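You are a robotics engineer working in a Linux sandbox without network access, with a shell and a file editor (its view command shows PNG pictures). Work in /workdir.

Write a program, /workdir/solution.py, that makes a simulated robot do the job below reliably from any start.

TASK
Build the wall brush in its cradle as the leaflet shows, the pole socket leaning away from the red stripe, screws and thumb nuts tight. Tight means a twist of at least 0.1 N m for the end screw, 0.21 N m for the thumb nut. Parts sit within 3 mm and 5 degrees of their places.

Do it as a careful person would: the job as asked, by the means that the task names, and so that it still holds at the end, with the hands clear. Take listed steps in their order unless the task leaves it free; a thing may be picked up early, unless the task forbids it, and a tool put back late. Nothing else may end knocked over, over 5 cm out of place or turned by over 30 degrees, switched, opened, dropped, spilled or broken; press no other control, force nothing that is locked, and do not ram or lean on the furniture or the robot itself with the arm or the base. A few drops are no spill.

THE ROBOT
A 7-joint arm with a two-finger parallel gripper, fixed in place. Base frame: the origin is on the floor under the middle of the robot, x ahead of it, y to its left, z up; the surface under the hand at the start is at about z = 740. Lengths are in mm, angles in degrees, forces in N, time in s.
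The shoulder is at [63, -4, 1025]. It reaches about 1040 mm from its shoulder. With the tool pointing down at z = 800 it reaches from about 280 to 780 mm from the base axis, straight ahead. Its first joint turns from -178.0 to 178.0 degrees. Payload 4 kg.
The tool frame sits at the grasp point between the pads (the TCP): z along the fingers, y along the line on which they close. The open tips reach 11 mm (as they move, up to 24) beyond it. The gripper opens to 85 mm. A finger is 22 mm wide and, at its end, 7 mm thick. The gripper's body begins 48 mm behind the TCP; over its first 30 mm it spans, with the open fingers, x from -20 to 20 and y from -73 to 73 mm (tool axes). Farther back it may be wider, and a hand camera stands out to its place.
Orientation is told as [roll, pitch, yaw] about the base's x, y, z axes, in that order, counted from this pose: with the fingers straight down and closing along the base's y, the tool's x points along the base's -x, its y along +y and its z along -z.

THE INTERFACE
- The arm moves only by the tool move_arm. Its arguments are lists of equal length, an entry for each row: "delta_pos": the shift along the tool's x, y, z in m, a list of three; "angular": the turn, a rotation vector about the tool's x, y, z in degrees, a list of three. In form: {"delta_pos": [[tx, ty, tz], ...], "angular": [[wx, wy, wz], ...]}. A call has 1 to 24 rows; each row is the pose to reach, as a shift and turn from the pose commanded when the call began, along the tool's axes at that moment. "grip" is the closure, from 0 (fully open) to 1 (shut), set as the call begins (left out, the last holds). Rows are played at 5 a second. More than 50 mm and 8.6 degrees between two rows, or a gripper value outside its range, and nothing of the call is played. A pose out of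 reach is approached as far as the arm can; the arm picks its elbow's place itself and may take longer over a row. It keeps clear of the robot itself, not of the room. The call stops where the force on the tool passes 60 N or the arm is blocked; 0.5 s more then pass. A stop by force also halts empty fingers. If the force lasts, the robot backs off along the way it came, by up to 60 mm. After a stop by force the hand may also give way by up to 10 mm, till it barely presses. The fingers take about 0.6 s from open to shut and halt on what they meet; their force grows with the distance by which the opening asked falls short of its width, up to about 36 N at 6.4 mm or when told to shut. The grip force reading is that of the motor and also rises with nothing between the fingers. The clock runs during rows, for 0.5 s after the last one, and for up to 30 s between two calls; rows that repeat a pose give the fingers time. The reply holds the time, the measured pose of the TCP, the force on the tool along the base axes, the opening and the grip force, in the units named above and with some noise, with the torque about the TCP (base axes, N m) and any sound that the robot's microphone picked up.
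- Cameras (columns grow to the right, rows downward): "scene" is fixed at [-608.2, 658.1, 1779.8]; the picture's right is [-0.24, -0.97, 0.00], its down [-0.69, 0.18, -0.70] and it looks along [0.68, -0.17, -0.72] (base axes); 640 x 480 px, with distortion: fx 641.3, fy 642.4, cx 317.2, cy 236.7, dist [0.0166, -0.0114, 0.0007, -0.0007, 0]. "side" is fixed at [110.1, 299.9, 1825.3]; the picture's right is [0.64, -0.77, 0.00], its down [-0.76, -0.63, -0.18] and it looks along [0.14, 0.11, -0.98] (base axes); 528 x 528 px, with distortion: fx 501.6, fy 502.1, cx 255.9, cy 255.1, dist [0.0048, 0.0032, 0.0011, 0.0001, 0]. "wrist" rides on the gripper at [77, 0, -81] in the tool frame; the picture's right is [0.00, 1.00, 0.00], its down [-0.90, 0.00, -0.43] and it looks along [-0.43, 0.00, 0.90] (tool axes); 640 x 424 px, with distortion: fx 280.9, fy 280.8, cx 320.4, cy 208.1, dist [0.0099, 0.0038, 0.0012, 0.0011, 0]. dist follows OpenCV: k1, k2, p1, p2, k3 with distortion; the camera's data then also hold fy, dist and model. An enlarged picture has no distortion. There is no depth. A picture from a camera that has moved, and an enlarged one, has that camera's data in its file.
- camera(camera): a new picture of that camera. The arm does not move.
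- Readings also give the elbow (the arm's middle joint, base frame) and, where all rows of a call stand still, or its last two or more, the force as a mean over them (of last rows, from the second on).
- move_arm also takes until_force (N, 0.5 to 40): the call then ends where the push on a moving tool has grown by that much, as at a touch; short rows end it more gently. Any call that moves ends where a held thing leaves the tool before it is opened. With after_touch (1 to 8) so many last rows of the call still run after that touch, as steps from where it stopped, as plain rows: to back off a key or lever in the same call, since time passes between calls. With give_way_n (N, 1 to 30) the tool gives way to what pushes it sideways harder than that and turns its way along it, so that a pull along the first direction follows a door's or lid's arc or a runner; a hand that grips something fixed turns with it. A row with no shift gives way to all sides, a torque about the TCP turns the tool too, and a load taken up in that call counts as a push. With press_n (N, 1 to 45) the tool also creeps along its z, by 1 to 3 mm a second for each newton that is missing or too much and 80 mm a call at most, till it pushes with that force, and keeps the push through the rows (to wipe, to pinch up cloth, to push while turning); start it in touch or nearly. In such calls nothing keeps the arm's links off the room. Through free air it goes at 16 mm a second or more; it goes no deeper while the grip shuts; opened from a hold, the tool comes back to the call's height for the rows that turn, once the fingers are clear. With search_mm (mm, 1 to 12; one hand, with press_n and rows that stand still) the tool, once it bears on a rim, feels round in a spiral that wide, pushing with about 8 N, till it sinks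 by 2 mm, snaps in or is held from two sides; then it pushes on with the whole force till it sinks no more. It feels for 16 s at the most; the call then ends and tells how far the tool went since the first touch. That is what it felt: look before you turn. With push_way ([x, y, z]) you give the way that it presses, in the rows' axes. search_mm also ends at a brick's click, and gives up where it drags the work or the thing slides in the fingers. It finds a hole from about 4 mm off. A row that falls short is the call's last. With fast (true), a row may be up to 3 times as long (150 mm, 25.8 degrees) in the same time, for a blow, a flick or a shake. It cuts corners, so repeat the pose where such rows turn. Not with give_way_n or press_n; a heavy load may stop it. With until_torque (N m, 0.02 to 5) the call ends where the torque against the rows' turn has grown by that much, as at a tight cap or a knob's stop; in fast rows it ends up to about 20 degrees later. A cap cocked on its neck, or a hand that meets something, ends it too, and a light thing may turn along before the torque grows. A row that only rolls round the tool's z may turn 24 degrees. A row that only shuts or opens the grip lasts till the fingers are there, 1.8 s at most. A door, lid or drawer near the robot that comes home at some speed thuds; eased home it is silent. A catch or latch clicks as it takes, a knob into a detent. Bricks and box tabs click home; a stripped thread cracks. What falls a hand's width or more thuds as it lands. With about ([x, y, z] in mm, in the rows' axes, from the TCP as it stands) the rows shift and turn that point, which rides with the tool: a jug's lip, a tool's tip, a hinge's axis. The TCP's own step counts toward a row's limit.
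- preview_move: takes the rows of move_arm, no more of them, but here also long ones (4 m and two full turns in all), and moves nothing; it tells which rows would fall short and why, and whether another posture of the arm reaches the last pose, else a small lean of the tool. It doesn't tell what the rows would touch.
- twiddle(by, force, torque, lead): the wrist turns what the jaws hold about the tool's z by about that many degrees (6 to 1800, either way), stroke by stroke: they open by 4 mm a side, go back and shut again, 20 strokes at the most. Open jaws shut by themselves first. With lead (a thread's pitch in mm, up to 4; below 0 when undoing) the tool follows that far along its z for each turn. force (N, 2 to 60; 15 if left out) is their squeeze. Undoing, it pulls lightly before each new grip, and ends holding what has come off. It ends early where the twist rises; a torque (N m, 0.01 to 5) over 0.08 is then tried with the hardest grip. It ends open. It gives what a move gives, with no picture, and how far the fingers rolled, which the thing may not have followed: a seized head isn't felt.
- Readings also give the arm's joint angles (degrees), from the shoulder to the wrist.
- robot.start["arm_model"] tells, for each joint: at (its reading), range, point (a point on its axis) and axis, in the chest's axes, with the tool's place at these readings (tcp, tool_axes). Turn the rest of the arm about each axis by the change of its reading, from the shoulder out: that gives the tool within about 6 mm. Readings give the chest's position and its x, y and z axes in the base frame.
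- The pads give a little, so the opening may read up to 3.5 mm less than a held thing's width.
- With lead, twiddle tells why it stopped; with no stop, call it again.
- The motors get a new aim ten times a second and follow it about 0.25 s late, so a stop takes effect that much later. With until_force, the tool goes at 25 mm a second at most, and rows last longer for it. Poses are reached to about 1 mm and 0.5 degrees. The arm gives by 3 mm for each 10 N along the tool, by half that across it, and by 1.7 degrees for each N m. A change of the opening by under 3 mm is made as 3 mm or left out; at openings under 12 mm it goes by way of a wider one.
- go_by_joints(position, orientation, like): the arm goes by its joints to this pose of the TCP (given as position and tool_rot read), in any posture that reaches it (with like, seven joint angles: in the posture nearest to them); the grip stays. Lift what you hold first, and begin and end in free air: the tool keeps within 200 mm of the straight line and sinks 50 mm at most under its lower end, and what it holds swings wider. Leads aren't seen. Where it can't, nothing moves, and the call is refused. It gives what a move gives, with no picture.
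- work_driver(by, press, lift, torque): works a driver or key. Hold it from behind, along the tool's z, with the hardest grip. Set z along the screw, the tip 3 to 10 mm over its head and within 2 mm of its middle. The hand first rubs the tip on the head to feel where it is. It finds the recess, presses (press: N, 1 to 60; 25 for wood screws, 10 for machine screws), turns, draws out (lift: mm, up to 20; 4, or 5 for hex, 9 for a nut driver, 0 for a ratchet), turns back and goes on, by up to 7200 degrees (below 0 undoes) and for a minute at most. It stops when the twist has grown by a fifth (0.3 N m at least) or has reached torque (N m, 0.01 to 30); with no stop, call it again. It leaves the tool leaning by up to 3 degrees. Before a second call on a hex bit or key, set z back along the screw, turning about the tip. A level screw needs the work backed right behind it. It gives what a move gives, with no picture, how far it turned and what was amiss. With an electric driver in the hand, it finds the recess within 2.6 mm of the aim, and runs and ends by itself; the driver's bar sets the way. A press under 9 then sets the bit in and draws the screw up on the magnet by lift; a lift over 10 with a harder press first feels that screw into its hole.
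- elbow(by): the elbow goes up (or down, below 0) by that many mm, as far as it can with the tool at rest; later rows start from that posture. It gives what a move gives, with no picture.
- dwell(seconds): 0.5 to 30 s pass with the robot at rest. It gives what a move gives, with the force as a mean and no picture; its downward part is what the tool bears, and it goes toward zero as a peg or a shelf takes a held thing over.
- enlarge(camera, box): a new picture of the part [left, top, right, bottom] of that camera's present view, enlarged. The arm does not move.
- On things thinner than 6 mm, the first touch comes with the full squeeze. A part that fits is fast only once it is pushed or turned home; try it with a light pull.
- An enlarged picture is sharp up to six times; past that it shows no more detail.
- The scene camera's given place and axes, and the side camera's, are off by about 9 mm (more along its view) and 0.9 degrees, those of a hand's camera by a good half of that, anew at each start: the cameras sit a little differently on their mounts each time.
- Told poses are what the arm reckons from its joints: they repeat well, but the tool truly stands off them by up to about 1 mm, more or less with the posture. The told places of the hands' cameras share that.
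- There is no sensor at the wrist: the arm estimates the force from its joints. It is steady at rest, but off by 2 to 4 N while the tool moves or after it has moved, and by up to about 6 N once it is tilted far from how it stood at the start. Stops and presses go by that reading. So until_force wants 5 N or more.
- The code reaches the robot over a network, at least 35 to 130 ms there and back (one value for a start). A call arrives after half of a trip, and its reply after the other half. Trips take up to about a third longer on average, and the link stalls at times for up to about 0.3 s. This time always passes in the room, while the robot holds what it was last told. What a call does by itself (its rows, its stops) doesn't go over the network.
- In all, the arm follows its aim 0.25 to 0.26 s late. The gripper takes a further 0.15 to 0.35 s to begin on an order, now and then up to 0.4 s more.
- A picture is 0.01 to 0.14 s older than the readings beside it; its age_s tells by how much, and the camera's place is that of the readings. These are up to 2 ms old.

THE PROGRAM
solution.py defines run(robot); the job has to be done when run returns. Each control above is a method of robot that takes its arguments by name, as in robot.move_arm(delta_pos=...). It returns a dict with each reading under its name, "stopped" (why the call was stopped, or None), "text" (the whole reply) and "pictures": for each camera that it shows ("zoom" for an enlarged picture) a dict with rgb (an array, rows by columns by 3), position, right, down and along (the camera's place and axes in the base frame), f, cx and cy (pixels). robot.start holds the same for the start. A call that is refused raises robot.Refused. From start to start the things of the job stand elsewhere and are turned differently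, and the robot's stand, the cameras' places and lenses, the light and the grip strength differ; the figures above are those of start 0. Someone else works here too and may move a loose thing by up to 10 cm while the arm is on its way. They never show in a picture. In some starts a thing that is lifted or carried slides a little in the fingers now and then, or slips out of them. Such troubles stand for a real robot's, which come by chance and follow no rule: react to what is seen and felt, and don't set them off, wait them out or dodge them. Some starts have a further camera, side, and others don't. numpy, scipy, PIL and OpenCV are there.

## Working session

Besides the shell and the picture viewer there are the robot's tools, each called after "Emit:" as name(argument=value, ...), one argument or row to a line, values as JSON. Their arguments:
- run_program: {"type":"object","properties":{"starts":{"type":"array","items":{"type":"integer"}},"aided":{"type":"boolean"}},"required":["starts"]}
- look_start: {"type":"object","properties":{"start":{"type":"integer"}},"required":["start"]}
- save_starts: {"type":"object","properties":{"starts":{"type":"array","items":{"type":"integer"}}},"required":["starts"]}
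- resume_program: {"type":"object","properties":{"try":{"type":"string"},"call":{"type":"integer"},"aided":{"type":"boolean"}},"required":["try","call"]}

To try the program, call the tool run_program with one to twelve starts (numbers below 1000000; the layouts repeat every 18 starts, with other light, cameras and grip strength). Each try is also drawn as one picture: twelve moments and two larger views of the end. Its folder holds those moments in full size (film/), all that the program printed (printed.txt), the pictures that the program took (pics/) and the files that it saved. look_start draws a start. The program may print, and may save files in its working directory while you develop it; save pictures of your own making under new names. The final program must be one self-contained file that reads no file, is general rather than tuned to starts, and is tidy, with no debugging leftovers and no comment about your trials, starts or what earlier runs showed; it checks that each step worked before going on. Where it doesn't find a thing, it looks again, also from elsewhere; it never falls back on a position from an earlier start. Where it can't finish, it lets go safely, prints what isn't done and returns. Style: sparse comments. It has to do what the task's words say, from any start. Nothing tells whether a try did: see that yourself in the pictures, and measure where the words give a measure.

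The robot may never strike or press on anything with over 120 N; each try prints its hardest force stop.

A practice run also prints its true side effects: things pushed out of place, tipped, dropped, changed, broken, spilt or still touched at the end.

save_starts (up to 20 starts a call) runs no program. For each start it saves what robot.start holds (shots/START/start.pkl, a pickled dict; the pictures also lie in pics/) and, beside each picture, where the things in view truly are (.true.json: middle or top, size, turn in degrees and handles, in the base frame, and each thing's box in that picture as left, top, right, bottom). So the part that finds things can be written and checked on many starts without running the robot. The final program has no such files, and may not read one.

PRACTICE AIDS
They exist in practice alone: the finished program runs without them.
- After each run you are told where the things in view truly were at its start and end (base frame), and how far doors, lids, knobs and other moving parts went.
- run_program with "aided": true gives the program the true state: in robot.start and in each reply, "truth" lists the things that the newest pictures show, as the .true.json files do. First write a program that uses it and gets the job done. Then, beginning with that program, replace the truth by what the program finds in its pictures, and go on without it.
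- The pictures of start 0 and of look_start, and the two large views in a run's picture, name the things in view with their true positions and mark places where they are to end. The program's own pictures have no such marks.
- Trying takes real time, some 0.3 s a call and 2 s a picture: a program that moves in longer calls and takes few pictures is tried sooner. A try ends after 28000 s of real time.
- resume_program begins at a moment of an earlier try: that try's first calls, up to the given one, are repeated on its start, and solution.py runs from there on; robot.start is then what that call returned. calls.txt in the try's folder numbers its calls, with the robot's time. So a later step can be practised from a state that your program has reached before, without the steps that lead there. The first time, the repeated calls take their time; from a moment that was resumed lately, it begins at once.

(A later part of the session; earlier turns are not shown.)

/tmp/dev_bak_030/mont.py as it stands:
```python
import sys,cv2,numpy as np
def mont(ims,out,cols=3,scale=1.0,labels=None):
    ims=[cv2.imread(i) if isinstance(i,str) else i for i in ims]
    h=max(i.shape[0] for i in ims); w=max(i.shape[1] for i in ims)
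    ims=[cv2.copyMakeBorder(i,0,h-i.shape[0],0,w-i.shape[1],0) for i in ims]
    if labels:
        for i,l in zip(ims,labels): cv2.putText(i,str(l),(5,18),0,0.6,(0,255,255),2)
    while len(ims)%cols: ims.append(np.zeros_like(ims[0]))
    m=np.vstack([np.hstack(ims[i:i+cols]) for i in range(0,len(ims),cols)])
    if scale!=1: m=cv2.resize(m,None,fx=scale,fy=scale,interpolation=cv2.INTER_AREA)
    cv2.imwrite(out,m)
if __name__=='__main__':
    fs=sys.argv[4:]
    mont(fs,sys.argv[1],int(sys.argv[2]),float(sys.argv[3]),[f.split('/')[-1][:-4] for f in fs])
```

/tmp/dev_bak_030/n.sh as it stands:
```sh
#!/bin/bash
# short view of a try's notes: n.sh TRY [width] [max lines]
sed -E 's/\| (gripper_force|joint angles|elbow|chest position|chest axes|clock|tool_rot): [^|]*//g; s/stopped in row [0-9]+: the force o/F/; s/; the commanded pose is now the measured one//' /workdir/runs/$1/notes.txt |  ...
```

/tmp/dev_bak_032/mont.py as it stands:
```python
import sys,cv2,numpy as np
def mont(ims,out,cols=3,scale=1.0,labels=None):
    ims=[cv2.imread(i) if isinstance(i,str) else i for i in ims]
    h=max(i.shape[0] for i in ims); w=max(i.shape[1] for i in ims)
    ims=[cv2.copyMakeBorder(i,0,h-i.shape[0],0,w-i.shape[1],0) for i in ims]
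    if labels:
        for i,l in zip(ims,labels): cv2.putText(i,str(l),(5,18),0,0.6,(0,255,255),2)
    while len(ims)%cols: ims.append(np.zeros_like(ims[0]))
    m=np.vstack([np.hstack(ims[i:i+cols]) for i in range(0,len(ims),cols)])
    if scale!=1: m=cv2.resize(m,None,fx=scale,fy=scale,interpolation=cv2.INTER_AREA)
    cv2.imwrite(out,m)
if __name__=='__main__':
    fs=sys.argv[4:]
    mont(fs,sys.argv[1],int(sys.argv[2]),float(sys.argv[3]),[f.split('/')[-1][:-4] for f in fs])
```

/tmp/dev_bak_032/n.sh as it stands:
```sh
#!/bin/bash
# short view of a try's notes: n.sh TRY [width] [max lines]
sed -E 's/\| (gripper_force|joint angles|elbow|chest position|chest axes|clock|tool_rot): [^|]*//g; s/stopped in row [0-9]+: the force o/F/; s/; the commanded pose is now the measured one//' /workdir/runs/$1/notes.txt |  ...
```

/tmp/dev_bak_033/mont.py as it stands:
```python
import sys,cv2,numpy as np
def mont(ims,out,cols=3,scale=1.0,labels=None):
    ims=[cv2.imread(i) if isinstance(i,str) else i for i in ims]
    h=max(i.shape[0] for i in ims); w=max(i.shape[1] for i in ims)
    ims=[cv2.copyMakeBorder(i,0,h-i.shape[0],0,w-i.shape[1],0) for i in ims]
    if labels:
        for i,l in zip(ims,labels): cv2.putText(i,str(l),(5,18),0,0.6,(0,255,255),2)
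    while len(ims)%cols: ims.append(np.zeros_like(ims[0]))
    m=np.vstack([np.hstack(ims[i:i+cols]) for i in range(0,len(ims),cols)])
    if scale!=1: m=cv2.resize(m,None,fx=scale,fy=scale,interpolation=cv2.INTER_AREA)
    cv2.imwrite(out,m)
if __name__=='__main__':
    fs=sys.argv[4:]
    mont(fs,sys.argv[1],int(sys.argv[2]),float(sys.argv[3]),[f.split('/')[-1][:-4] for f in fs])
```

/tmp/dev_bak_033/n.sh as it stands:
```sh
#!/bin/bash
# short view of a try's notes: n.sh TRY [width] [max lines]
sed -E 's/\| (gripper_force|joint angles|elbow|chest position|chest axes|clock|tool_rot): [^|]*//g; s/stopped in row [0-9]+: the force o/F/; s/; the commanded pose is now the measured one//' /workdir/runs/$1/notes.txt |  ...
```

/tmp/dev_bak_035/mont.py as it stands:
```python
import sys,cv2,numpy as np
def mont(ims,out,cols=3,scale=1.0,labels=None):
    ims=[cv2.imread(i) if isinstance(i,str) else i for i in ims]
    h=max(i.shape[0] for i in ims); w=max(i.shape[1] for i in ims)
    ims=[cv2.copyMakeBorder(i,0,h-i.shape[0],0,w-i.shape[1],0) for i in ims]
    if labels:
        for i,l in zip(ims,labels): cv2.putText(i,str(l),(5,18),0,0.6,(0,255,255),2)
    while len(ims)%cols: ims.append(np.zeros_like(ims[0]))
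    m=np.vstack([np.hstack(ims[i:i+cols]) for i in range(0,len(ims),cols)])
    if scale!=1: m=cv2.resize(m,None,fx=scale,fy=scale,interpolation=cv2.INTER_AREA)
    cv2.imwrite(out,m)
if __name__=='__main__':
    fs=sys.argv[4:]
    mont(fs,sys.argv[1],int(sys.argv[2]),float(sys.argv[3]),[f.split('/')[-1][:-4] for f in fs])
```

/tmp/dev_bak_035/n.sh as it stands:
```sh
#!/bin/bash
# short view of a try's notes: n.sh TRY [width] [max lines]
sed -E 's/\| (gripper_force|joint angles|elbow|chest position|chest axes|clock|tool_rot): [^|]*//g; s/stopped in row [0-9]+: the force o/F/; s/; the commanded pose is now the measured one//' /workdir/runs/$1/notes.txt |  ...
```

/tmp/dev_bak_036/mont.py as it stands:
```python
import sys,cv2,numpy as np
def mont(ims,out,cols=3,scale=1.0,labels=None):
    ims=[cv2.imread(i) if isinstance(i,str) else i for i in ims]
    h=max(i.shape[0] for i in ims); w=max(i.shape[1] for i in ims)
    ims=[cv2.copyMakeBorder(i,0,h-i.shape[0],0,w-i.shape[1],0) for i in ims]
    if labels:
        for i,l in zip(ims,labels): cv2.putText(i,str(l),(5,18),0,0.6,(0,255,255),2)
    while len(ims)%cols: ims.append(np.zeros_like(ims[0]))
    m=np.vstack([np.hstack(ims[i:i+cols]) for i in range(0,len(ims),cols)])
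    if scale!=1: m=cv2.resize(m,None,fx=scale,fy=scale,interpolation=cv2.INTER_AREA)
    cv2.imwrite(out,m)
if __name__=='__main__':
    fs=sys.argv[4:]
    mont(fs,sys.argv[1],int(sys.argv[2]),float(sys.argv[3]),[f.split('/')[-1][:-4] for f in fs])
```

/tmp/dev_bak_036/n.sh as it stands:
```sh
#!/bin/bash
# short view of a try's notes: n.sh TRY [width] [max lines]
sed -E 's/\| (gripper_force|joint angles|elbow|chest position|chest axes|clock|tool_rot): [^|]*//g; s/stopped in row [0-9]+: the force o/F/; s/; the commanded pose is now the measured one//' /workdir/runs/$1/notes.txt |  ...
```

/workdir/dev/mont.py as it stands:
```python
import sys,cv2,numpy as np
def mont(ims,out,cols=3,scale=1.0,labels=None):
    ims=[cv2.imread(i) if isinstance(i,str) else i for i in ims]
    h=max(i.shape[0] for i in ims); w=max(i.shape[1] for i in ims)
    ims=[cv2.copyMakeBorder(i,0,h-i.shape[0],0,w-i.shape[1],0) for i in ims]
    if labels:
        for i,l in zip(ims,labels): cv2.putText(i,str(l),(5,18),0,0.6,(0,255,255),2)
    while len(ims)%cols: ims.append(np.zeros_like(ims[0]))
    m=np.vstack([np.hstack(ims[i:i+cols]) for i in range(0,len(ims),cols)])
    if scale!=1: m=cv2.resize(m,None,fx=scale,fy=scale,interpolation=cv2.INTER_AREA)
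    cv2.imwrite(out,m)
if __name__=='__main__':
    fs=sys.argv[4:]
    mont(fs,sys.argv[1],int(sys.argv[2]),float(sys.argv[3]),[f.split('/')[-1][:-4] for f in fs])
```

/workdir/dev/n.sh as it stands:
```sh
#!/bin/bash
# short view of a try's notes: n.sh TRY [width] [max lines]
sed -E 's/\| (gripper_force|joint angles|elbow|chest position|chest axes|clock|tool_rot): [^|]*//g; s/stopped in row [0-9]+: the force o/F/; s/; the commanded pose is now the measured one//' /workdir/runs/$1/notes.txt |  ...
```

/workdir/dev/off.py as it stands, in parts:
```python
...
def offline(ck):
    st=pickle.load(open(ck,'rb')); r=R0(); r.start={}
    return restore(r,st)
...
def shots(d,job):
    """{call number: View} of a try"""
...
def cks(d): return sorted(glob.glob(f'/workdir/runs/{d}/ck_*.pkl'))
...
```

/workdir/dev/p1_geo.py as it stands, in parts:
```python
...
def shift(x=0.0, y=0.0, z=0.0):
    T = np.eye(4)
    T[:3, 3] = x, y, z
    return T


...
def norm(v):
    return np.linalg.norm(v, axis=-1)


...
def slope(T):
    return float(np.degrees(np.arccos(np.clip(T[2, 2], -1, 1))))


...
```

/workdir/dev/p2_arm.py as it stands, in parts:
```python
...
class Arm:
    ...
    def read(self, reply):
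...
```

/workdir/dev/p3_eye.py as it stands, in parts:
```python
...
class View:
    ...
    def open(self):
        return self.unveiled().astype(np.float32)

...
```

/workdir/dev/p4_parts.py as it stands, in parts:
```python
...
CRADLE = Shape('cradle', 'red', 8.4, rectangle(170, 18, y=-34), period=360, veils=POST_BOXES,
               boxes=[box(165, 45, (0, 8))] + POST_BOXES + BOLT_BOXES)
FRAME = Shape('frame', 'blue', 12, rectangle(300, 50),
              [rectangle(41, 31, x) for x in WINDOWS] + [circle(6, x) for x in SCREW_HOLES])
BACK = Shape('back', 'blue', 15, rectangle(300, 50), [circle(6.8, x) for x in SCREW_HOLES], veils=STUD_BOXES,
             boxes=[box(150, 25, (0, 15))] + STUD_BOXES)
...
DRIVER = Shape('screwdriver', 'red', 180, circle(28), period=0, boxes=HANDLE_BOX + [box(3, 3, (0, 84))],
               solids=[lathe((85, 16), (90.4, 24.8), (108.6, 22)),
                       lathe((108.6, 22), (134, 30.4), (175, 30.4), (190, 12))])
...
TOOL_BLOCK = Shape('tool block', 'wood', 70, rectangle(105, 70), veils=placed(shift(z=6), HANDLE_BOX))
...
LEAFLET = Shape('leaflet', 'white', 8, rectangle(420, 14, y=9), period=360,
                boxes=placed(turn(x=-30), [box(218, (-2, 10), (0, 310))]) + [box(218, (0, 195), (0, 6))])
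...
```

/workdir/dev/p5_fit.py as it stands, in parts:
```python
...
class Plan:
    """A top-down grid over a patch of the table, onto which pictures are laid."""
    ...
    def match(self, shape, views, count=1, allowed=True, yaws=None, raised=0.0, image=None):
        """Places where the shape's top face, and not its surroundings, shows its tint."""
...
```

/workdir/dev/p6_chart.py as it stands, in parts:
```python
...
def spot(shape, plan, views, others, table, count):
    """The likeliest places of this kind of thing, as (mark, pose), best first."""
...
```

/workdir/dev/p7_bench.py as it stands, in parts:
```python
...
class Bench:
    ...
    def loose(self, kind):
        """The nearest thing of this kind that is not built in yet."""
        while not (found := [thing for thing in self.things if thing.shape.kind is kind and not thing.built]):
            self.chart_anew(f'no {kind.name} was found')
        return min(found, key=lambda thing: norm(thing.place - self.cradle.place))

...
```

```bash
cd /workdir; dev/n.sh 036_start124 200 1000 | grep -E "screwdriver|tool block|standing" | head; for s in 110 113 116 118 121 123 124; do echo "== $s"; grep -E "ranked|sight .* 0\.[0-5]|chart .*\[0\.[0-4]" runs/036_start$s/notes.txt | cut -c1-150 | head -8; done
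```

```text
36 chart tool block 1 [0.76, 0.4, 0.38, 0.34] 
257 plan screwdriver (0, 16, array([  0.,   0., 154.,   0.,   0.,   0.]))
262 sight tool block 0.98 [ 0.3 -0.8 -0.  -0.   0.   0. ] [true [0.1 0.2 0. ] y0 t0]
263 standing 0.57 [-3.2  0.   3.8 -0.   0.6 -0. ] [true [ 0.7  0.7 -3.7] y0 t1]
266 pick screwdriver 26.80 31.20 [-0.6  3.   0.4] [-1.  -0.6 -0.6 -0.1 -0.2 -0.4]
520 sight tool block 1.00 [-0.  0. -0. -0.  0.  0.] [true [0.1 0.2 0. ] y0 t0]
531 lower screwdriver None [-2.8  2.4  4.7] [-0.   0.4  0.2 -0.3 -0.1  0. ]
534 sight tool block 0.86 [ 0.1  0.3 -0.  -0.  -0.  -0. ] [true [-0.8 -0.1  0. ] y0 t0]
535 standing 0.61 [-2.8  0.7  2.6  0.1  0.6  0. ] [true [-0.1 -0.2 -2.6] y0 t1]
535 == done putting the screwdriver back 908.10 58
== 110
34 chart frame rest 1 [0.39, 0.19, 0.18, 0.15] [true [-0.3 -1.3  0. ] y-1 t0]
41 sight frame 0.99 [ 0.5  0.5  2.1  0.7  0.2 -0.1] [true [-0.  -0.3 -0.1] y-0 t0]
58 sight white block 1.00 [-0.3 -1.3 -0.   0.  -0.   0.1] [true [0.6 0.1 0. ] y0 t0]
81 sight black block 0.98 [-0.7 -0.9 -0.  -0.  -0.   0.1] [true [ 0.7 -0.3  0. ] y-0 t0]
105 sight yellow block 0.99 [ 0.3 -1.  -0.   0.  -0.   0.1] [true [0.8 0.1 0. ] y-0 t0]
127 sight black block 0.98 [ 1.3 -1.2 -0.  -0.  -0.  -0.6] [true [1.1 0.1 0. ] y-0 t0]
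150 sight white block 0.99 [-0.2 -0.6  0.   0.  -0.  -0.2] [true [0.9 0.1 0. ] y-0 t0]
175 sight back 1.00 [ 0.  0. -0. -0. -0. -0.] [true [ 1.8 -1.8  0.5] y0 t0]
== 113
33 chart screw 1 [0.37, 0.24, 0.22, 0.21, 0.2] [true [ 0.8 -0.5 -1.3] y174 t82] [true [ 0.8 -0.9 -1.3] y177 t82]
36 sight frame 0.98 [-0.3 -0.3  0.8 -0.4  0.2 -0. ] [true [ 0.8 -0.5  0.1] y-0 t12]
59 sight white block 1.00 [ 1.1 -1.6 -0.   0.  -0.  -0.2] [true [ 0.3 -0.   0. ] y-0 t0]
82 sight black block 1.00 [ 2.   0.8 -0.   0.  -0.   0.1] [true [0.2 0.1 0. ] y-0 t0]
99 sight black block 0.71 [-0.9  0.8  0.   0.  -0.   0.4] [true [ 0.3 -1.4 -0. ] y-0 t0]
120 sight yellow block 0.74 [ 1.1 -1.  -0.   0.  -0.  -0. ] [true [ 0.4 -0.4  0. ] y-0 t0]
146 sight black block 0.99 [ 0.4 -0.4  0.  -0.  -0.  -0.6] [true [1.  0.3 0. ] y1 t0]
173 sight white block 1.00 [ 0.3  0.9  0.  -0.   0.   0.1] [true [ 0.5 -0.2  0. ] y0 t0]
== 116
47 sight frame 1.00 [-0.3  0.7  2.8 -0.5 -0.2 -0.1] [true [1.7 0.  0.2] y-0 t19]
72 sight white block 0.97 [ 0.2 -1.6  0.  -0.  -0.  -0.3] [true [0.1 0.3 0. ] y0 t0]
98 sight black block 0.92 [ 2.4  1.1  0.   0.  -0.   0.1] [true [ 0.2 -0.3 -0. ] y-1 t0]
119 sight yellow block 1.00 [ 1.6 -0.5  0.   0.   0.  -0.1] [true [-0.4  0.2  0. ] y0 t0]
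143 sight black block 0.98 [ 3.1  0.4 -0.   0.   0.  -1. ] [true [0.1 0.7 0. ] y-1 t0]
159 sight black block 0.77 [ 0.4  1.9  0.   0.  -0.   0.5] [true [ 0.  -0.6 -0. ] y-1 t0]
181 sight white block 1.00 [-0.1 -1.5  0.  -0.   0.  -0.3] [true [ 0.1  0.4 -0. ] y0 t0]
206 sight back 1.00 [-0.8 -0.5  0.   0.  -0.  -0.2] [true [ 0.3 -1.1  0.5] y0 t0]
== 118
34 chart frame rest 1 [0.38, 0.22, 0.19, 0.19] [true [-0.5 -0.1 -0. ] y-0 t0]
34 chart black block 1 [0.86, 0.79, 0.24, 0.21, 0.19] [true [0.7 0.3 0. ] y0 t0] [true [0.3 0.8 0. ] y0 t0]
34 chart screw 1 [0.31, 0.28, 0.21, 0.2, 0.18] [true [ 1.6  2.  -1.3] y-116 t82] [true [ 2.   1.  -1.3] y-176 t82]
37 sight frame 0.99 [-0.   0.2 -0.7 -0.3  0.3  0. ] [true [0.3 0.2 0.5] y-0 t0]
64 sight white block 1.00 [ 0.3  1.7 -0.  -0.   0.   0.1] [true [ 0.2 -0.7 -0. ] y0 t0]
88 sight black block 1.00 [ 0.5 -1.5 -0.   0.   0.  -0.3] [true [-0.9  0.2  0. ] y0 t0]
112 sight yellow block 0.95 [ 0.1 -0.3 -0.   0.   0.   0.2] [true [0.8 0.6 0. ] y-0 t0]
135 sight black block 1.00 [ 0.2  1.4  0.  -0.  -0.   0.1] [true [-0.9  0.  -0. ] y0 t0]
== 121
35 chart frame rest 1 [0.47, 0.17, 0.16, 0.13] [true [-1.2 -1.   0. ] y-1 t0]
35 chart black block 1 [0.84, 0.77, 0.26, 0.24, 0.24] [true [0.4 1.2 0. ] y0 t0] [true [1.5 0.4 0. ] y-1 t0]
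35 chart screw 1 [0.49, 0.41, 0.21, 0.2, 0.2] [true [ 0.7 -0.2 -1.3] y-177 t82] [true [ 0.6  0.1 -1.3] y176 t82]
42 sight frame 0.99 [ 0.3 -0.1  0.5 -0.6 -0.   0. ] [true [-0.2  0.3  0.4] y0 t0]
63 sight white block 1.00 [ 0.3 -0.3 -0.   0.  -0.  -0.1] [true [0.3 0.3 0. ] y-0 t0]
92 sight black block 0.53 [ 1.4 -0.2  0.  -0.  -0.  -1.1] [true [ 0.3 -0.3 -0. ] y-0 t0]
146 sight black block 0.57 [ 0.8  0.7  0.  -0.  -0.   0.2] [true [ 0.4  0.2 -0. ] y-0 t0]
167 sight white block 0.99 [ 0.8 -0.8 -0.   0.  -0.  -0.3] [true [0.3 0.3 0. ] y-0 t0]
== 123
36 chart screw 1 [0.48, 0.32, 0.21, 0.21, 0.2] [true [ 0.4 -0.1 -1.3] y112 t82] [true [ 0.  -1.1 -1.3] y-123 t82]
43 sight frame 1.00 [ 0.1  1.7  1.   0.1  0.3 -0.1] [true [-0.3 -0.8  0.3] y-0 t0]
61 sight white block 1.00 [ 0.9  1.7  0.  -0.  -0.   0.1] [true [ 0.3 -0.4 -0. ] y0 t0]
109 sight yellow block 0.00 [0. 0. 0. 0. 0. 0.] [true [-16.3  57.2   0. ] y10 t0]
112 ranked on_table [(1.04, 0, array([193., 584., 740.]), 0), (0.72, 1, array([193., 583., 740.]), 0), (0.69, 2, array([190., 583., 740.]), 0)] [true 
117 ranked on_table [(1.02, 0, array([193., 584., 740.]), 0), (0.72, 2, array([189., 577., 739.]), 5), (0.66, 1, array([182., 581., 742.]), 12)] [true
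119 sight yellow block 0.93 [-0.1  0.3 -0.   0.   0.  -0.2] [true [ 0.8 -1.3  0. ] y1 t0]
143 sight black block 1.00 [ 0.7 -0.7 -0.   0.  -0.   0.5] [true [ 0.1 -0.   0. ] y-0 t0]
== 124
36 chart back 1 [0.89, 0.63, 0.6, 0.54] [true [0.4 0.1 0.5] y-0 t0]
36 chart frame 1 [0.79, 0.42, 0.38] [true [0.3 0.3 0.6] y-0 t0]
36 chart white block 1 [0.88, 0.85, 0.35, 0.26, 0.23] [true [0.4 0.1 0. ] y-0 t0] [true [ 0.4  0.9 -0. ] y0 t0]
36 chart frame rest 1 [0.47, 0.18, 0.15, 0.11] [true [ 0.6 -0.3  0. ] y-0 t0]
36 chart screw 1 [0.31, 0.31, 0.2, 0.18, 0.18] [true [ 1.3  1.6 -1.3] y178 t82] [true [ 0.5  0.5 -1.3] y-118 t82]
39 sight frame 0.99 [-0.1 -0.6  0.7 -0.1  0.3  0.1] [true [-0.2  0.1 -0.1] y-0 t0]
88 sight black block 0.99 [ 0.1  0.  -0.   0.  -0.  -0.7] [true [ 0.3 -0.2  0. ] y0 t0]
118 sight yellow block 0.99 [ 1.  -0.1  0.  -0.  -0.   0.2] [true [-0.3 -0.4  0. ] y-0 t0]
```

```bash
cd /workdir; cat > /tmp/c.py <<'EOF'
import glob,re,collections
S={'tool block':1,'back':1,'frame':1,'socket':1,'yellow block':1,'white block':2,'frame rest':1,'black block':2,'screw block':1,'thumb nut':2,'screw':2}
R=collections.defaultdict(list)
for f in sorted(glob.glob('runs/03[56]_*/notes.txt')):
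    for l in open(f):
        m=re.match(r'(\d+) chart ([a-z ]+?) (?:\d )?\[(.*?)\]',l.replace('np.float64','').replace('(','').replace(')',''))
        if m and int(m[1])<50:
            v=eval('['+m[3]+']')+[0,0]; k=S[m[2]]; R[m[2]].append((v[k-1],v[k]))
for k,v in R.items(): print(k,sorted(x[0] for x in v)[:8],'false',sorted(x[1] for x in v)[-4:],'min gap',round(min(a-b for a,b in v),2))
R=collections.defaultdict(list)
for f in sorted(glob.glob('runs/03[26]_*/notes.txt')):
    for l in open(f):
        m=re.match(r'(\d+) (sight [a-z ]+?|remeasure [a-z ]+?|hold [a-z ]+?|outline|head|hole|nut|standing|calibrated .*\]) (-?\d\.\d\d) ',l)
        if m: R[m[2][:10] if 'calib' in m[2] else m[2]].append((float(m[3]),f[5:17].strip('/n'),m[1]))
for k,v in R.items(): v.sort(); print(k,len(v),' '.join(f'{a}@{b[1:3]}.{b[9:]}.{c}' for a,b,c in v[:7]))
EOF
python3 /tmp/c.py;  python3 dev/mont.py /tmp/m.png 3 0.6 runs/036_start121/fit_0092_sight.jpg runs/036_start121/fit_0146_sight.jpg runs/036_start113/fit_0099_sight.jpg
```

```text
tool block [0.73, 0.74, 0.74, 0.75, 0.75, 0.75, 0.76, 0.77] false [0.41, 0.42, 0.42, 0.5] min gap 0.25
back [0.78, 0.82, 0.84, 0.86, 0.87, 0.87, 0.88, 0.88] false [0.65, 0.66, 0.66, 0.77] min gap 0.01
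frame [0.66, 0.69, 0.69, 0.74, 0.74, 0.74, 0.76, 0.76] false [0.52, 0.53, 0.53, 0.53] min gap 0.24
socket [0.79, 0.81, 0.81, 0.82, 0.82, 0.82, 0.83, 0.83] false [0.47, 0.48, 0.48, 0.49] min gap 0.32
yellow block [0.8, 0.81, 0.82, 0.82, 0.84, 0.85, 0.85, 0.86] false [0.33, 0.36, 0.39, 0.43] min gap 0.48
white block [0.72, 0.78, 0.81, 0.81, 0.82, 0.85, 0.85, 0.85] false [0.47, 0.48, 0.49, 0.5] min gap 0.35
frame rest [0.38, 0.39, 0.39, 0.42, 0.47, 0.47, 0.49, 0.5] false [0.44, 0.45, 0.47, 0.49] min gap 0.16
black block [0.64, 0.7, 0.7, 0.71, 0.71, 0.72, 0.72, 0.74] false [0.38, 0.39, 0.4, 0.47] min gap 0.24
screw block [0.85, 0.86, 0.87, 0.87, 0.88, 0.88, 0.91, 0.91] false [0.55, 0.55, 0.55, 0.55] min gap 0.36
thumb nut [0.65, 0.68, 0.69, 0.69, 0.7, 0.72, 0.73, 0.74] false [0.2, 0.2, 0.21, 0.22] min gap 0.47
screw [0.22, 0.22, 0.24, 0.28, 0.29, 0.3, 0.31, 0.32] false [0.22, 0.22, 0.22, 0.23] min gap 0.01
calibrated 24 0.95@32.63.36 0.97@32.65.35 0.98@36.90.41 0.99@32.68.34 0.99@32.72.38 0.99@36.96.34 1.0@32.56.34
sight frame 24 0.94@32.64.37 0.95@32.58.41 0.97@32.68.37 0.98@32.59.35 0.98@32.67.41 0.98@36.113.36 0.98@36.94.48
hold frame 48 0.36@32.65.50 0.56@32.62.58 0.79@32.59.47 0.88@36.113.41 0.88@36.123.51 0.89@36.110.46 0.91@36.96.42
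remeasure frame 142 0.52@36.90.143 0.61@32.62.170 0.63@36.94.296 0.64@32.59.189 0.67@36.90.199 0.69@32.56.185 0.69@32.56.217
sight white block 55 0.69@32.56.207 0.97@32.65.167 0.97@36.116.72 0.98@32.56.91 0.98@32.62.70 0.98@32.64.193 0.98@36.123.166
hold white block 114 0.24@32.56.200 0.57@36.118.164 0.78@32.67.176 0.79@36.110.156 0.85@32.68.67 0.85@32.72.73 0.86@36.94.337
remeasure white block 44 0.94@32.65.83 0.97@32.70.81 0.99@36.90.83 1.0@32.58.182 1.0@32.58.83 1.0@32.59.266 1.0@32.59.77
sight black block 58 0.0@32.59.82 0.0@32.68.80 0.49@32.67.140 0.52@36.90.92 0.53@36.121.92 0.57@32.72.90 0.57@36.121.146
hold black block 111 0.46@32.59.149 0.62@36.116.107 0.63@36.110.136 0.64@32.59.123 0.64@36.96.112 0.65@32.59.135 0.65@36.118.95
remeasure black block 44 0.57@32.59.197 0.7@36.90.151 0.77@32.63.108 0.77@36.97.186 0.83@36.123.105 0.83@36.93.100 0.83@36.94.191
sight yellow block 29 0.0@32.70.115 0.0@32.72.114 0.0@36.123.109 0.55@32.63.111 0.74@36.113.120 0.74@36.96.128 0.82@32.65.107
hold yellow block 49 0.85@36.118.123 0.87@36.118.117 0.88@32.65.112 0.9@36.110.110 0.91@32.59.205 0.91@32.72.126 0.92@32.63.137
remeasure yellow block 22 0.95@32.71.151 0.95@36.94.217 0.98@32.63.147 0.98@32.65.127 0.98@36.123.139 0.99@36.113.140 0.99@36.124.137
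sight back 23 0.99@32.58.189 0.99@36.94.368 1.0@32.59.271 1.0@32.59.289 1.0@32.63.202 1.0@32.64.216 1.0@32.65.192
hold back 46 0.44@32.65.202 0.96@36.113.202 0.98@32.59.295 0.98@36.113.205 1.0@32.58.197 1.0@32.58.202 1.0@32.59.278
remeasure back 97 0.62@36.94.532 0.65@32.65.695 0.7@32.63.705 0.71@36.116.708 0.73@32.59.702 0.74@32.64.699 0.74@36.121.678
sight screw 59 -0.0@36.121.213 0.4@36.93.280 0.52@32.59.311 0.54@32.72.251 0.55@36.90.284 0.56@36.113.235 0.61@36.116.230
outline 152 0.31@36.123.277 0.32@32.72.256 0.32@36.90.289 0.39@36.116.244 0.41@36.123.280 0.45@36.96.247 0.46@32.72.258
hole 41 0.79@32.63.271 0.8@36.123.305 0.8@36.94.449 0.81@32.71.294 0.82@32.63.241 0.82@32.65.228 0.82@36.93.235
head 286 0.59@32.64.325 0.6@32.64.312 0.6@32.64.337 0.61@32.64.361 0.62@32.64.377 0.63@32.64.349 0.63@36.93.308
sight tool block 57 0.67@36.97.592 0.77@36.97.529 0.78@36.97.309 0.8@32.72.289 0.8@36.97.387 0.82@36.123.314 0.86@36.124.534
standing 37 0.05@36.97.593 0.5@36.118.544 0.51@32.58.554 0.52@36.110.251 0.52@36.116.302 0.52@36.116.571 0.52@36.118.267
sight socket 21 0.81@32.64.572 0.82@36.116.575 0.86@36.121.539 0.93@36.118.551 0.95@32.63.574 0.96@36.113.574 0.96@36.123.579
hold socket 40 0.37@36.110.540 0.45@36.93.333 0.49@36.93.316 0.57@36.113.579 0.6@36.93.337 0.62@32.59.677 0.84@32.64.580
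remeasure socket 19 0.74@36.116.594 0.76@32.71.646 0.76@36.121.555 0.77@36.118.568 0.87@32.63.591 0.91@32.58.580 0.94@32.59.688
sight thumb nut 46 0.0@36.93.348 0.65@36.93.379 0.81@32.58.669 0.85@32.64.685 0.85@32.67.597 0.85@36.94.520 0.88@36.96.393
hold thumb nut 86 0.45@36.93.384 0.45@36.93.387 0.68@36.116.707 0.69@32.70.676 0.7@36.110.650 0.71@36.123.699 0.72@32.72.700
nut 71 0.21@36.93.396 0.46@36.93.398 0.6@32.71.783 0.67@32.72.617 0.69@32.65.679 0.69@32.70.661 0.69@32.72.683
sight fallen white block 4 0.98@32.64.177 1.0@36.94.106 1.0@36.94.327 1.0@36.94.88
sight fallen thumb nut 2 0.53@32.71.665 0.53@32.71.680
sight fallen black block 4 1.0@36.90.113 1.0@36.94.238 1.0@36.94.261 1.0@36.97.96
sight fallen screwdriver 3 0.7@36.97.361 0.72@36.97.346 0.77@36.97.329
```

View /tmp/m.png

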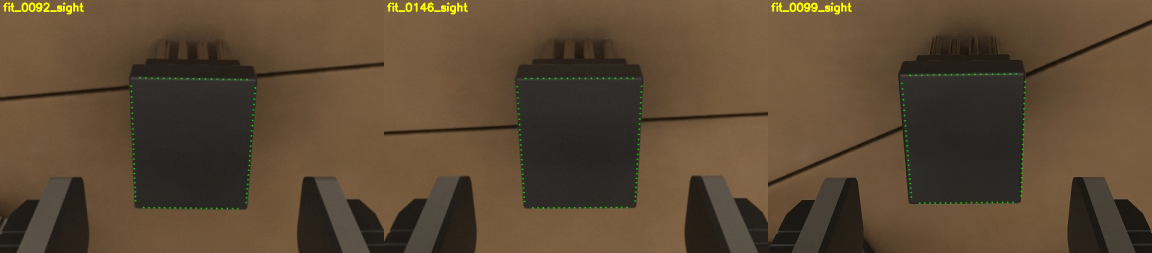

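```bash
cd /workdir; grep -h "chart back" runs/03[256]_*/notes.txt -H | awk '$1 ~ /:[0-9][0-9]$/' | cut -c6-110 | sort -t, -k2 -r | head -4; grep -E "^(27[0-9]|28[0-4]) (outline|pick|hole)" runs/036_start123/notes.txt | cut -c1-150;  grep -E "^(28[5-9]|29[0-9]) (outline|pick|hole)" runs/036_start90/notes.txt | cut -c1-150; grep -E "hold socket" runs/036_start{110,93,113}/notes.txt | cut -c15-210; python3 dev/mont.py /tmp/m.png 3 0.7 runs/036_start123/fit_0277_outline.jpg runs/036_start90/fit_0289_outline.jpg runs/036_start116/fit_0244_outline.jpg runs/036_start110/fit_0540_hold.jpg runs/036_start93/fit_0333_hold.jpg runs/036_start118/fit_0164_hold.jpg
```

```text
036_start116/notes.txt:39 chart back 1 [0.78, 0.77, 0.61, 0.61] [true [ 1.2 -1.4  0.5] y-0 t0]
032_start64/notes.txt:34 chart back [0.9, 0.66, 0.63, 0.57] [true [0.4 0.5 0.5] y0 t0]
035_start97/notes.txt:34 chart back [0.88, 0.66, 0.59, 0.59] [true [1.5 0.8 0.5] y-0 t0]
036_start97/notes.txt:34 chart back 1 [0.86, 0.66, 0.59, 0.58] [true [1.5 1.  0.5] y-0 t0]
275 pick screw 10.20 22.70 [-0.6  0.4  1.9] [ 0.3  0.1 -0.8  0.2 -0.1  0.3]
277 outline 0.31 [ 1.2  0.5 -0.2 -0.   0.3 -0.1] [true [ 0.3  0.3 -1. ] y119 t82]
280 outline 0.41 [ 0.1 -0.  -0.1 -0.  -0.   1. ] [true [-0.6  0.2 -0.5] y119 t81]
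287 pick screw 26.00 36.00 [ 0.  -0.4  0.3] [-0.1  0.3 -0.4  0.4  0.2 -0.3]
289 outline 0.32 [ 0.8 -0.9  0.  -0.  -0.   2. ] [true [-1.8 -0.4 -0.4] y-178 t84]
291 outline 0.50 [ 0.  -0.3 -0.3  0.   0.9 -0.2] [true [-1.6  1.4  0.2] y-180 t84]
110/notes.txt:537 hold socket 0.87 [-2.8  3.1  0.8  0.9  0.1 -4.2] 1.00 [-2.8  3.7  1.1  2.3  0.1 -4.4] [true [ 0.7 -0.7  0.7] y-1 t2]
110/notes.txt:540 hold socket 0.37 [ 0.1 -0.1 -1.9  0.2 -0.5 -3.1] 1.00 [ 1.1  2.2 -0.4  3.9 -2.2 -1.8] [true [-0.3 -0.5  2.1] y1 t4]
93/notes.txt:316 hold socket 0.49 [-2.7  6.4 -0.6  0.1  0.4  0.3] 1.00 [-2.7  9.1 -0.2  5.7  0.7 -1.5] [true [ 2.5 -0.1  3.4] y-2 t6]
93/notes.txt:333 hold socket 0.45 [-1.9  5.5 -0.4 -0.   0.2  0.5] 1.00 [-1.8  9.3 -0.2  5.4  0.1 -2.6] [true [2.  1.4 2.3] y-3 t6]
93/notes.txt:337 hold socket 0.60 [-0.2 -0.  -5.2 -0.1  0.   2.4] 1.00 [-1.2  0.3  0.5  1.1  2.5  4.4] [true [0.9 0.1 6.4] y2 t3]
113/notes.txt:579 hold socket 0.57 [ 3.2  2.5 -0.4  0.3 -0.1  2.6] 0.96 [ 3.3  5.7  0.8  3.1 -0.   4.9] [true [-0.2 -1.   1.9] y2 t4]
113/notes.txt:585 hold socket 1.00 [ 0.  -0.   0.   0.1 -0.1  0.1] 1.00 [0.2 0.2 0.3 0.6 0.  0. ] [true [ 1.  -0.4  0.4] y-0 t1]
```

View /tmp/m.png

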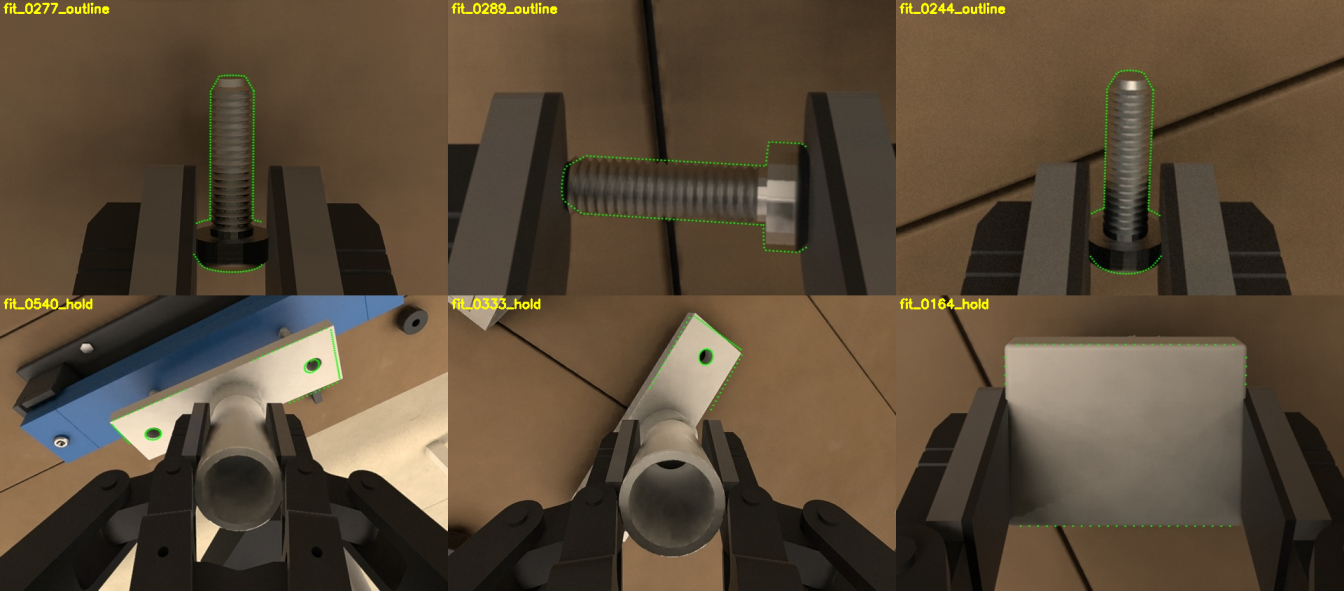

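```bash
cd /workdir; cat /tmp/t30.py; grep -h "chart back\|chart frame 1" runs/036_start116/notes.txt runs/036_start113/notes.txt runs/036_start90/notes.txt | cut -c1-120; grep -n "calibrated" runs/036_start116/notes.txt
```

```text
exec(open('/tmp/t11.py').read().split("if __name__")[0])
def note(*a,show=None): print('  ',*a)
for d,ck,k0,first in (('035_start96',0,0,True),('035_start90',-1,None,False),('035_start104',-1,None,False)):
    job=offline(cks(d)[ck]); S=shots(d,job); K=list(S.files); job.held=None
    if k0 is None:
        n=[int(l.split()[0]) for l in open(f'/workdir/runs/{d}/notes.txt') if ' chart tool' in l][-1]; K=[k for k in K if k<=n][-7:]
        print([l for l in open(f'/workdir/runs/{d}/notes.txt') if l.startswith(f'{n} chart black')])
    V=[S[k] for k in K[:7]]; t=time.time(); job.chart(V,first); print(d,round(time.time()-t),[(t.shape.name,t.place.round().tolist()) for t in job.things if t.shape.kind in (BLACK,WHITE,SCREW) and not t.built])
39 chart back 1 [0.78, 0.77, 0.61, 0.61] [true [ 1.2 -1.4  0.5] y-0 t0]
39 chart frame 1 [0.66, 0.27, 0.16] [true [1.3 0.1 3.1] y-0 t19]
33 chart back 1 [0.87, 0.6, 0.59, 0.53] [true [ 1.8 -1.   0.5] y-0 t0]
33 chart frame 1 [0.76, 0.42, 0.41, 0.38] [true [ 1.2 -0.5  0.9] y-0 t12]
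41 chart back 1 [0.87, 0.62, 0.61, 0.54] [true [ 1.2 -1.   0.5] y-0 t0]
41 chart frame 1 [0.74, 0.4, 0.39, 0.37] [true [0.4 0.1 1.1] y-0 t7]
1:39 calibrated [-1.1  2.6  4.1  0.5  0.6 -0.3] [364.  435.3 740.    0.    0.  -45. ] 1.00 8
```

```bash
cd /workdir; cat > /tmp/t33.py <<'EOF'
exec(open('/workdir/dev/off.py').read())
import sys, multiprocessing
def note(*a,show=None): pass
def one(d):
    job=offline(cks(d)[0]); S=shots(d,job); K=list(S.files); V=[S[k] for k in K[:7]]
    true={k:job.loose(k).place for k in (FRAME,BACK)}
    oth=[t for t in job.things if t.shape in (CRADLE,LEAFLET,TOOL_BLOCK,DRIVER)]
    plan = Plan(job.cradle.pose @ shift(y=-20), (620, 330), 3); out=d
    for k in (BACK,FRAME):
        f=spot(k,plan,V,oth,job.outline,4)
        out+=f' | {k.name}:'+' '.join(f"{m:.2f}{min(true,key=lambda q:norm(true[q]-p[:3,3])).name[0]}{slope(p):.0f}" for m,p in f)
    return out
with multiprocessing.Pool(4) as P:
    for o in P.imap(one,[os.path.basename(p) for p in sorted(glob.glob('/workdir/runs/036_*'))+sorted(glob.glob('/workdir/runs/035_*'))]): print(o,flush=True)
EOF
nproc; time python3 /tmp/t33.py
```

```text
2
036_start110 | back:0.84b0 0.61b0 0.59b3 0.54b3 | frame:0.81f0 0.51f0 0.47f2 0.47f2
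036_start113 | back:0.87b0 0.60b0 0.59b0 0.53b1 | frame:0.76f12 0.42f11 0.41f11 0.33b0
036_start116 | back:0.78b0 0.77f18 0.61b4 0.61b4 | frame:0.67f19 0.30b2 0.27f13
036_start118 | back:0.89b0 0.63b0 0.63b0 0.55b1 | frame:0.78f0 0.51f0 0.41f0 0.34b0
036_start121 | back:0.91b0 0.62b0 0.62b2 | frame:0.77f1 0.43f1 0.43f3 0.31b1
036_start123 | back:0.90b0 0.64b2 0.63b0 0.54b4 | frame:0.79f0 0.53f0 0.42f3 0.35b1
036_start124 | back:0.89b0 0.63b0 0.60b0 0.54b1 | frame:0.78f0 0.42f1 0.33b1
036_start90 | back:0.87b0 0.62b4 0.61b0 0.54b4 | frame:0.74f7 0.40f7 0.39f7 0.32b3
036_start93 | back:0.92b0 0.62b1 0.62b0 | frame:0.78f1 0.43f1 0.42f1 0.34b0
036_start94 | back:0.90b0 0.61b0 0.61b0 0.51b0 | frame:0.79f11 0.45f6 0.42f8 0.34b0
036_start96 | back:0.88b0 0.61b1 0.60b0 0.52b2 | frame:0.79f0 0.53f0 0.46f0 0.46f0
036_start97 | back:0.86b0 0.67f0 0.59b0 0.58b0 | frame:0.69f15 0.38f16 0.31b0
035_start101 | back:0.91b0 0.65b0 0.63b0 0.56b0 | frame:0.77f6 0.43f6 0.43f5 0.34b0
035_start102 | back:0.90b0 0.63b0 0.62b0 0.54b0 | frame:0.77f0 0.42f1 0.37b1
035_start104 | back:0.90b0 0.63b0 0.62b2 0.55b3 | frame:0.80f6 0.44f7 0.38f7
035_start105 | back:0.89b0 0.64b3 0.63b0 0.57b3 | frame:0.77f1 0.42f1 0.34b1
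035_start107 | back:0.89b0 0.60b0 0.54b0 0.50b0 | frame:0.74f3 0.50f3 0.31b1
035_start90 | back:0.82b0 0.61b7 0.61b7 0.53b8 | frame:0.74f7 0.41f6 0.36f7 0.32b3
035_start91 | back:0.88b0 0.61b0 0.60b0 0.52b1 | frame:0.77f0 0.43f1 0.33b0
035_start93 | back:0.92b0 0.62b1 0.62b0 | frame:0.78f1 0.43f3 0.42f0 0.34b0
035_start94 | back:0.91b0 0.61b0 0.61b0 | frame:0.80f11 0.43f11 0.33b0
035_start96 | back:0.88b0 0.61b0 0.61b0 0.52b1 | frame:0.79f0 0.53f0 0.46f0 0.46f0
035_start97 | back:0.88b0 0.67f0 0.59b0 0.59b0 | frame:0.69f15 0.38f15 0.31b0
035_start99 | back:0.89b0 0.61b0 0.58b0 0.52b0 | frame:0.76f2 0.43f1 0.42f1 0.33b0
real	0m53.761s
user	1m40.929s
sys	0m3.170s
```

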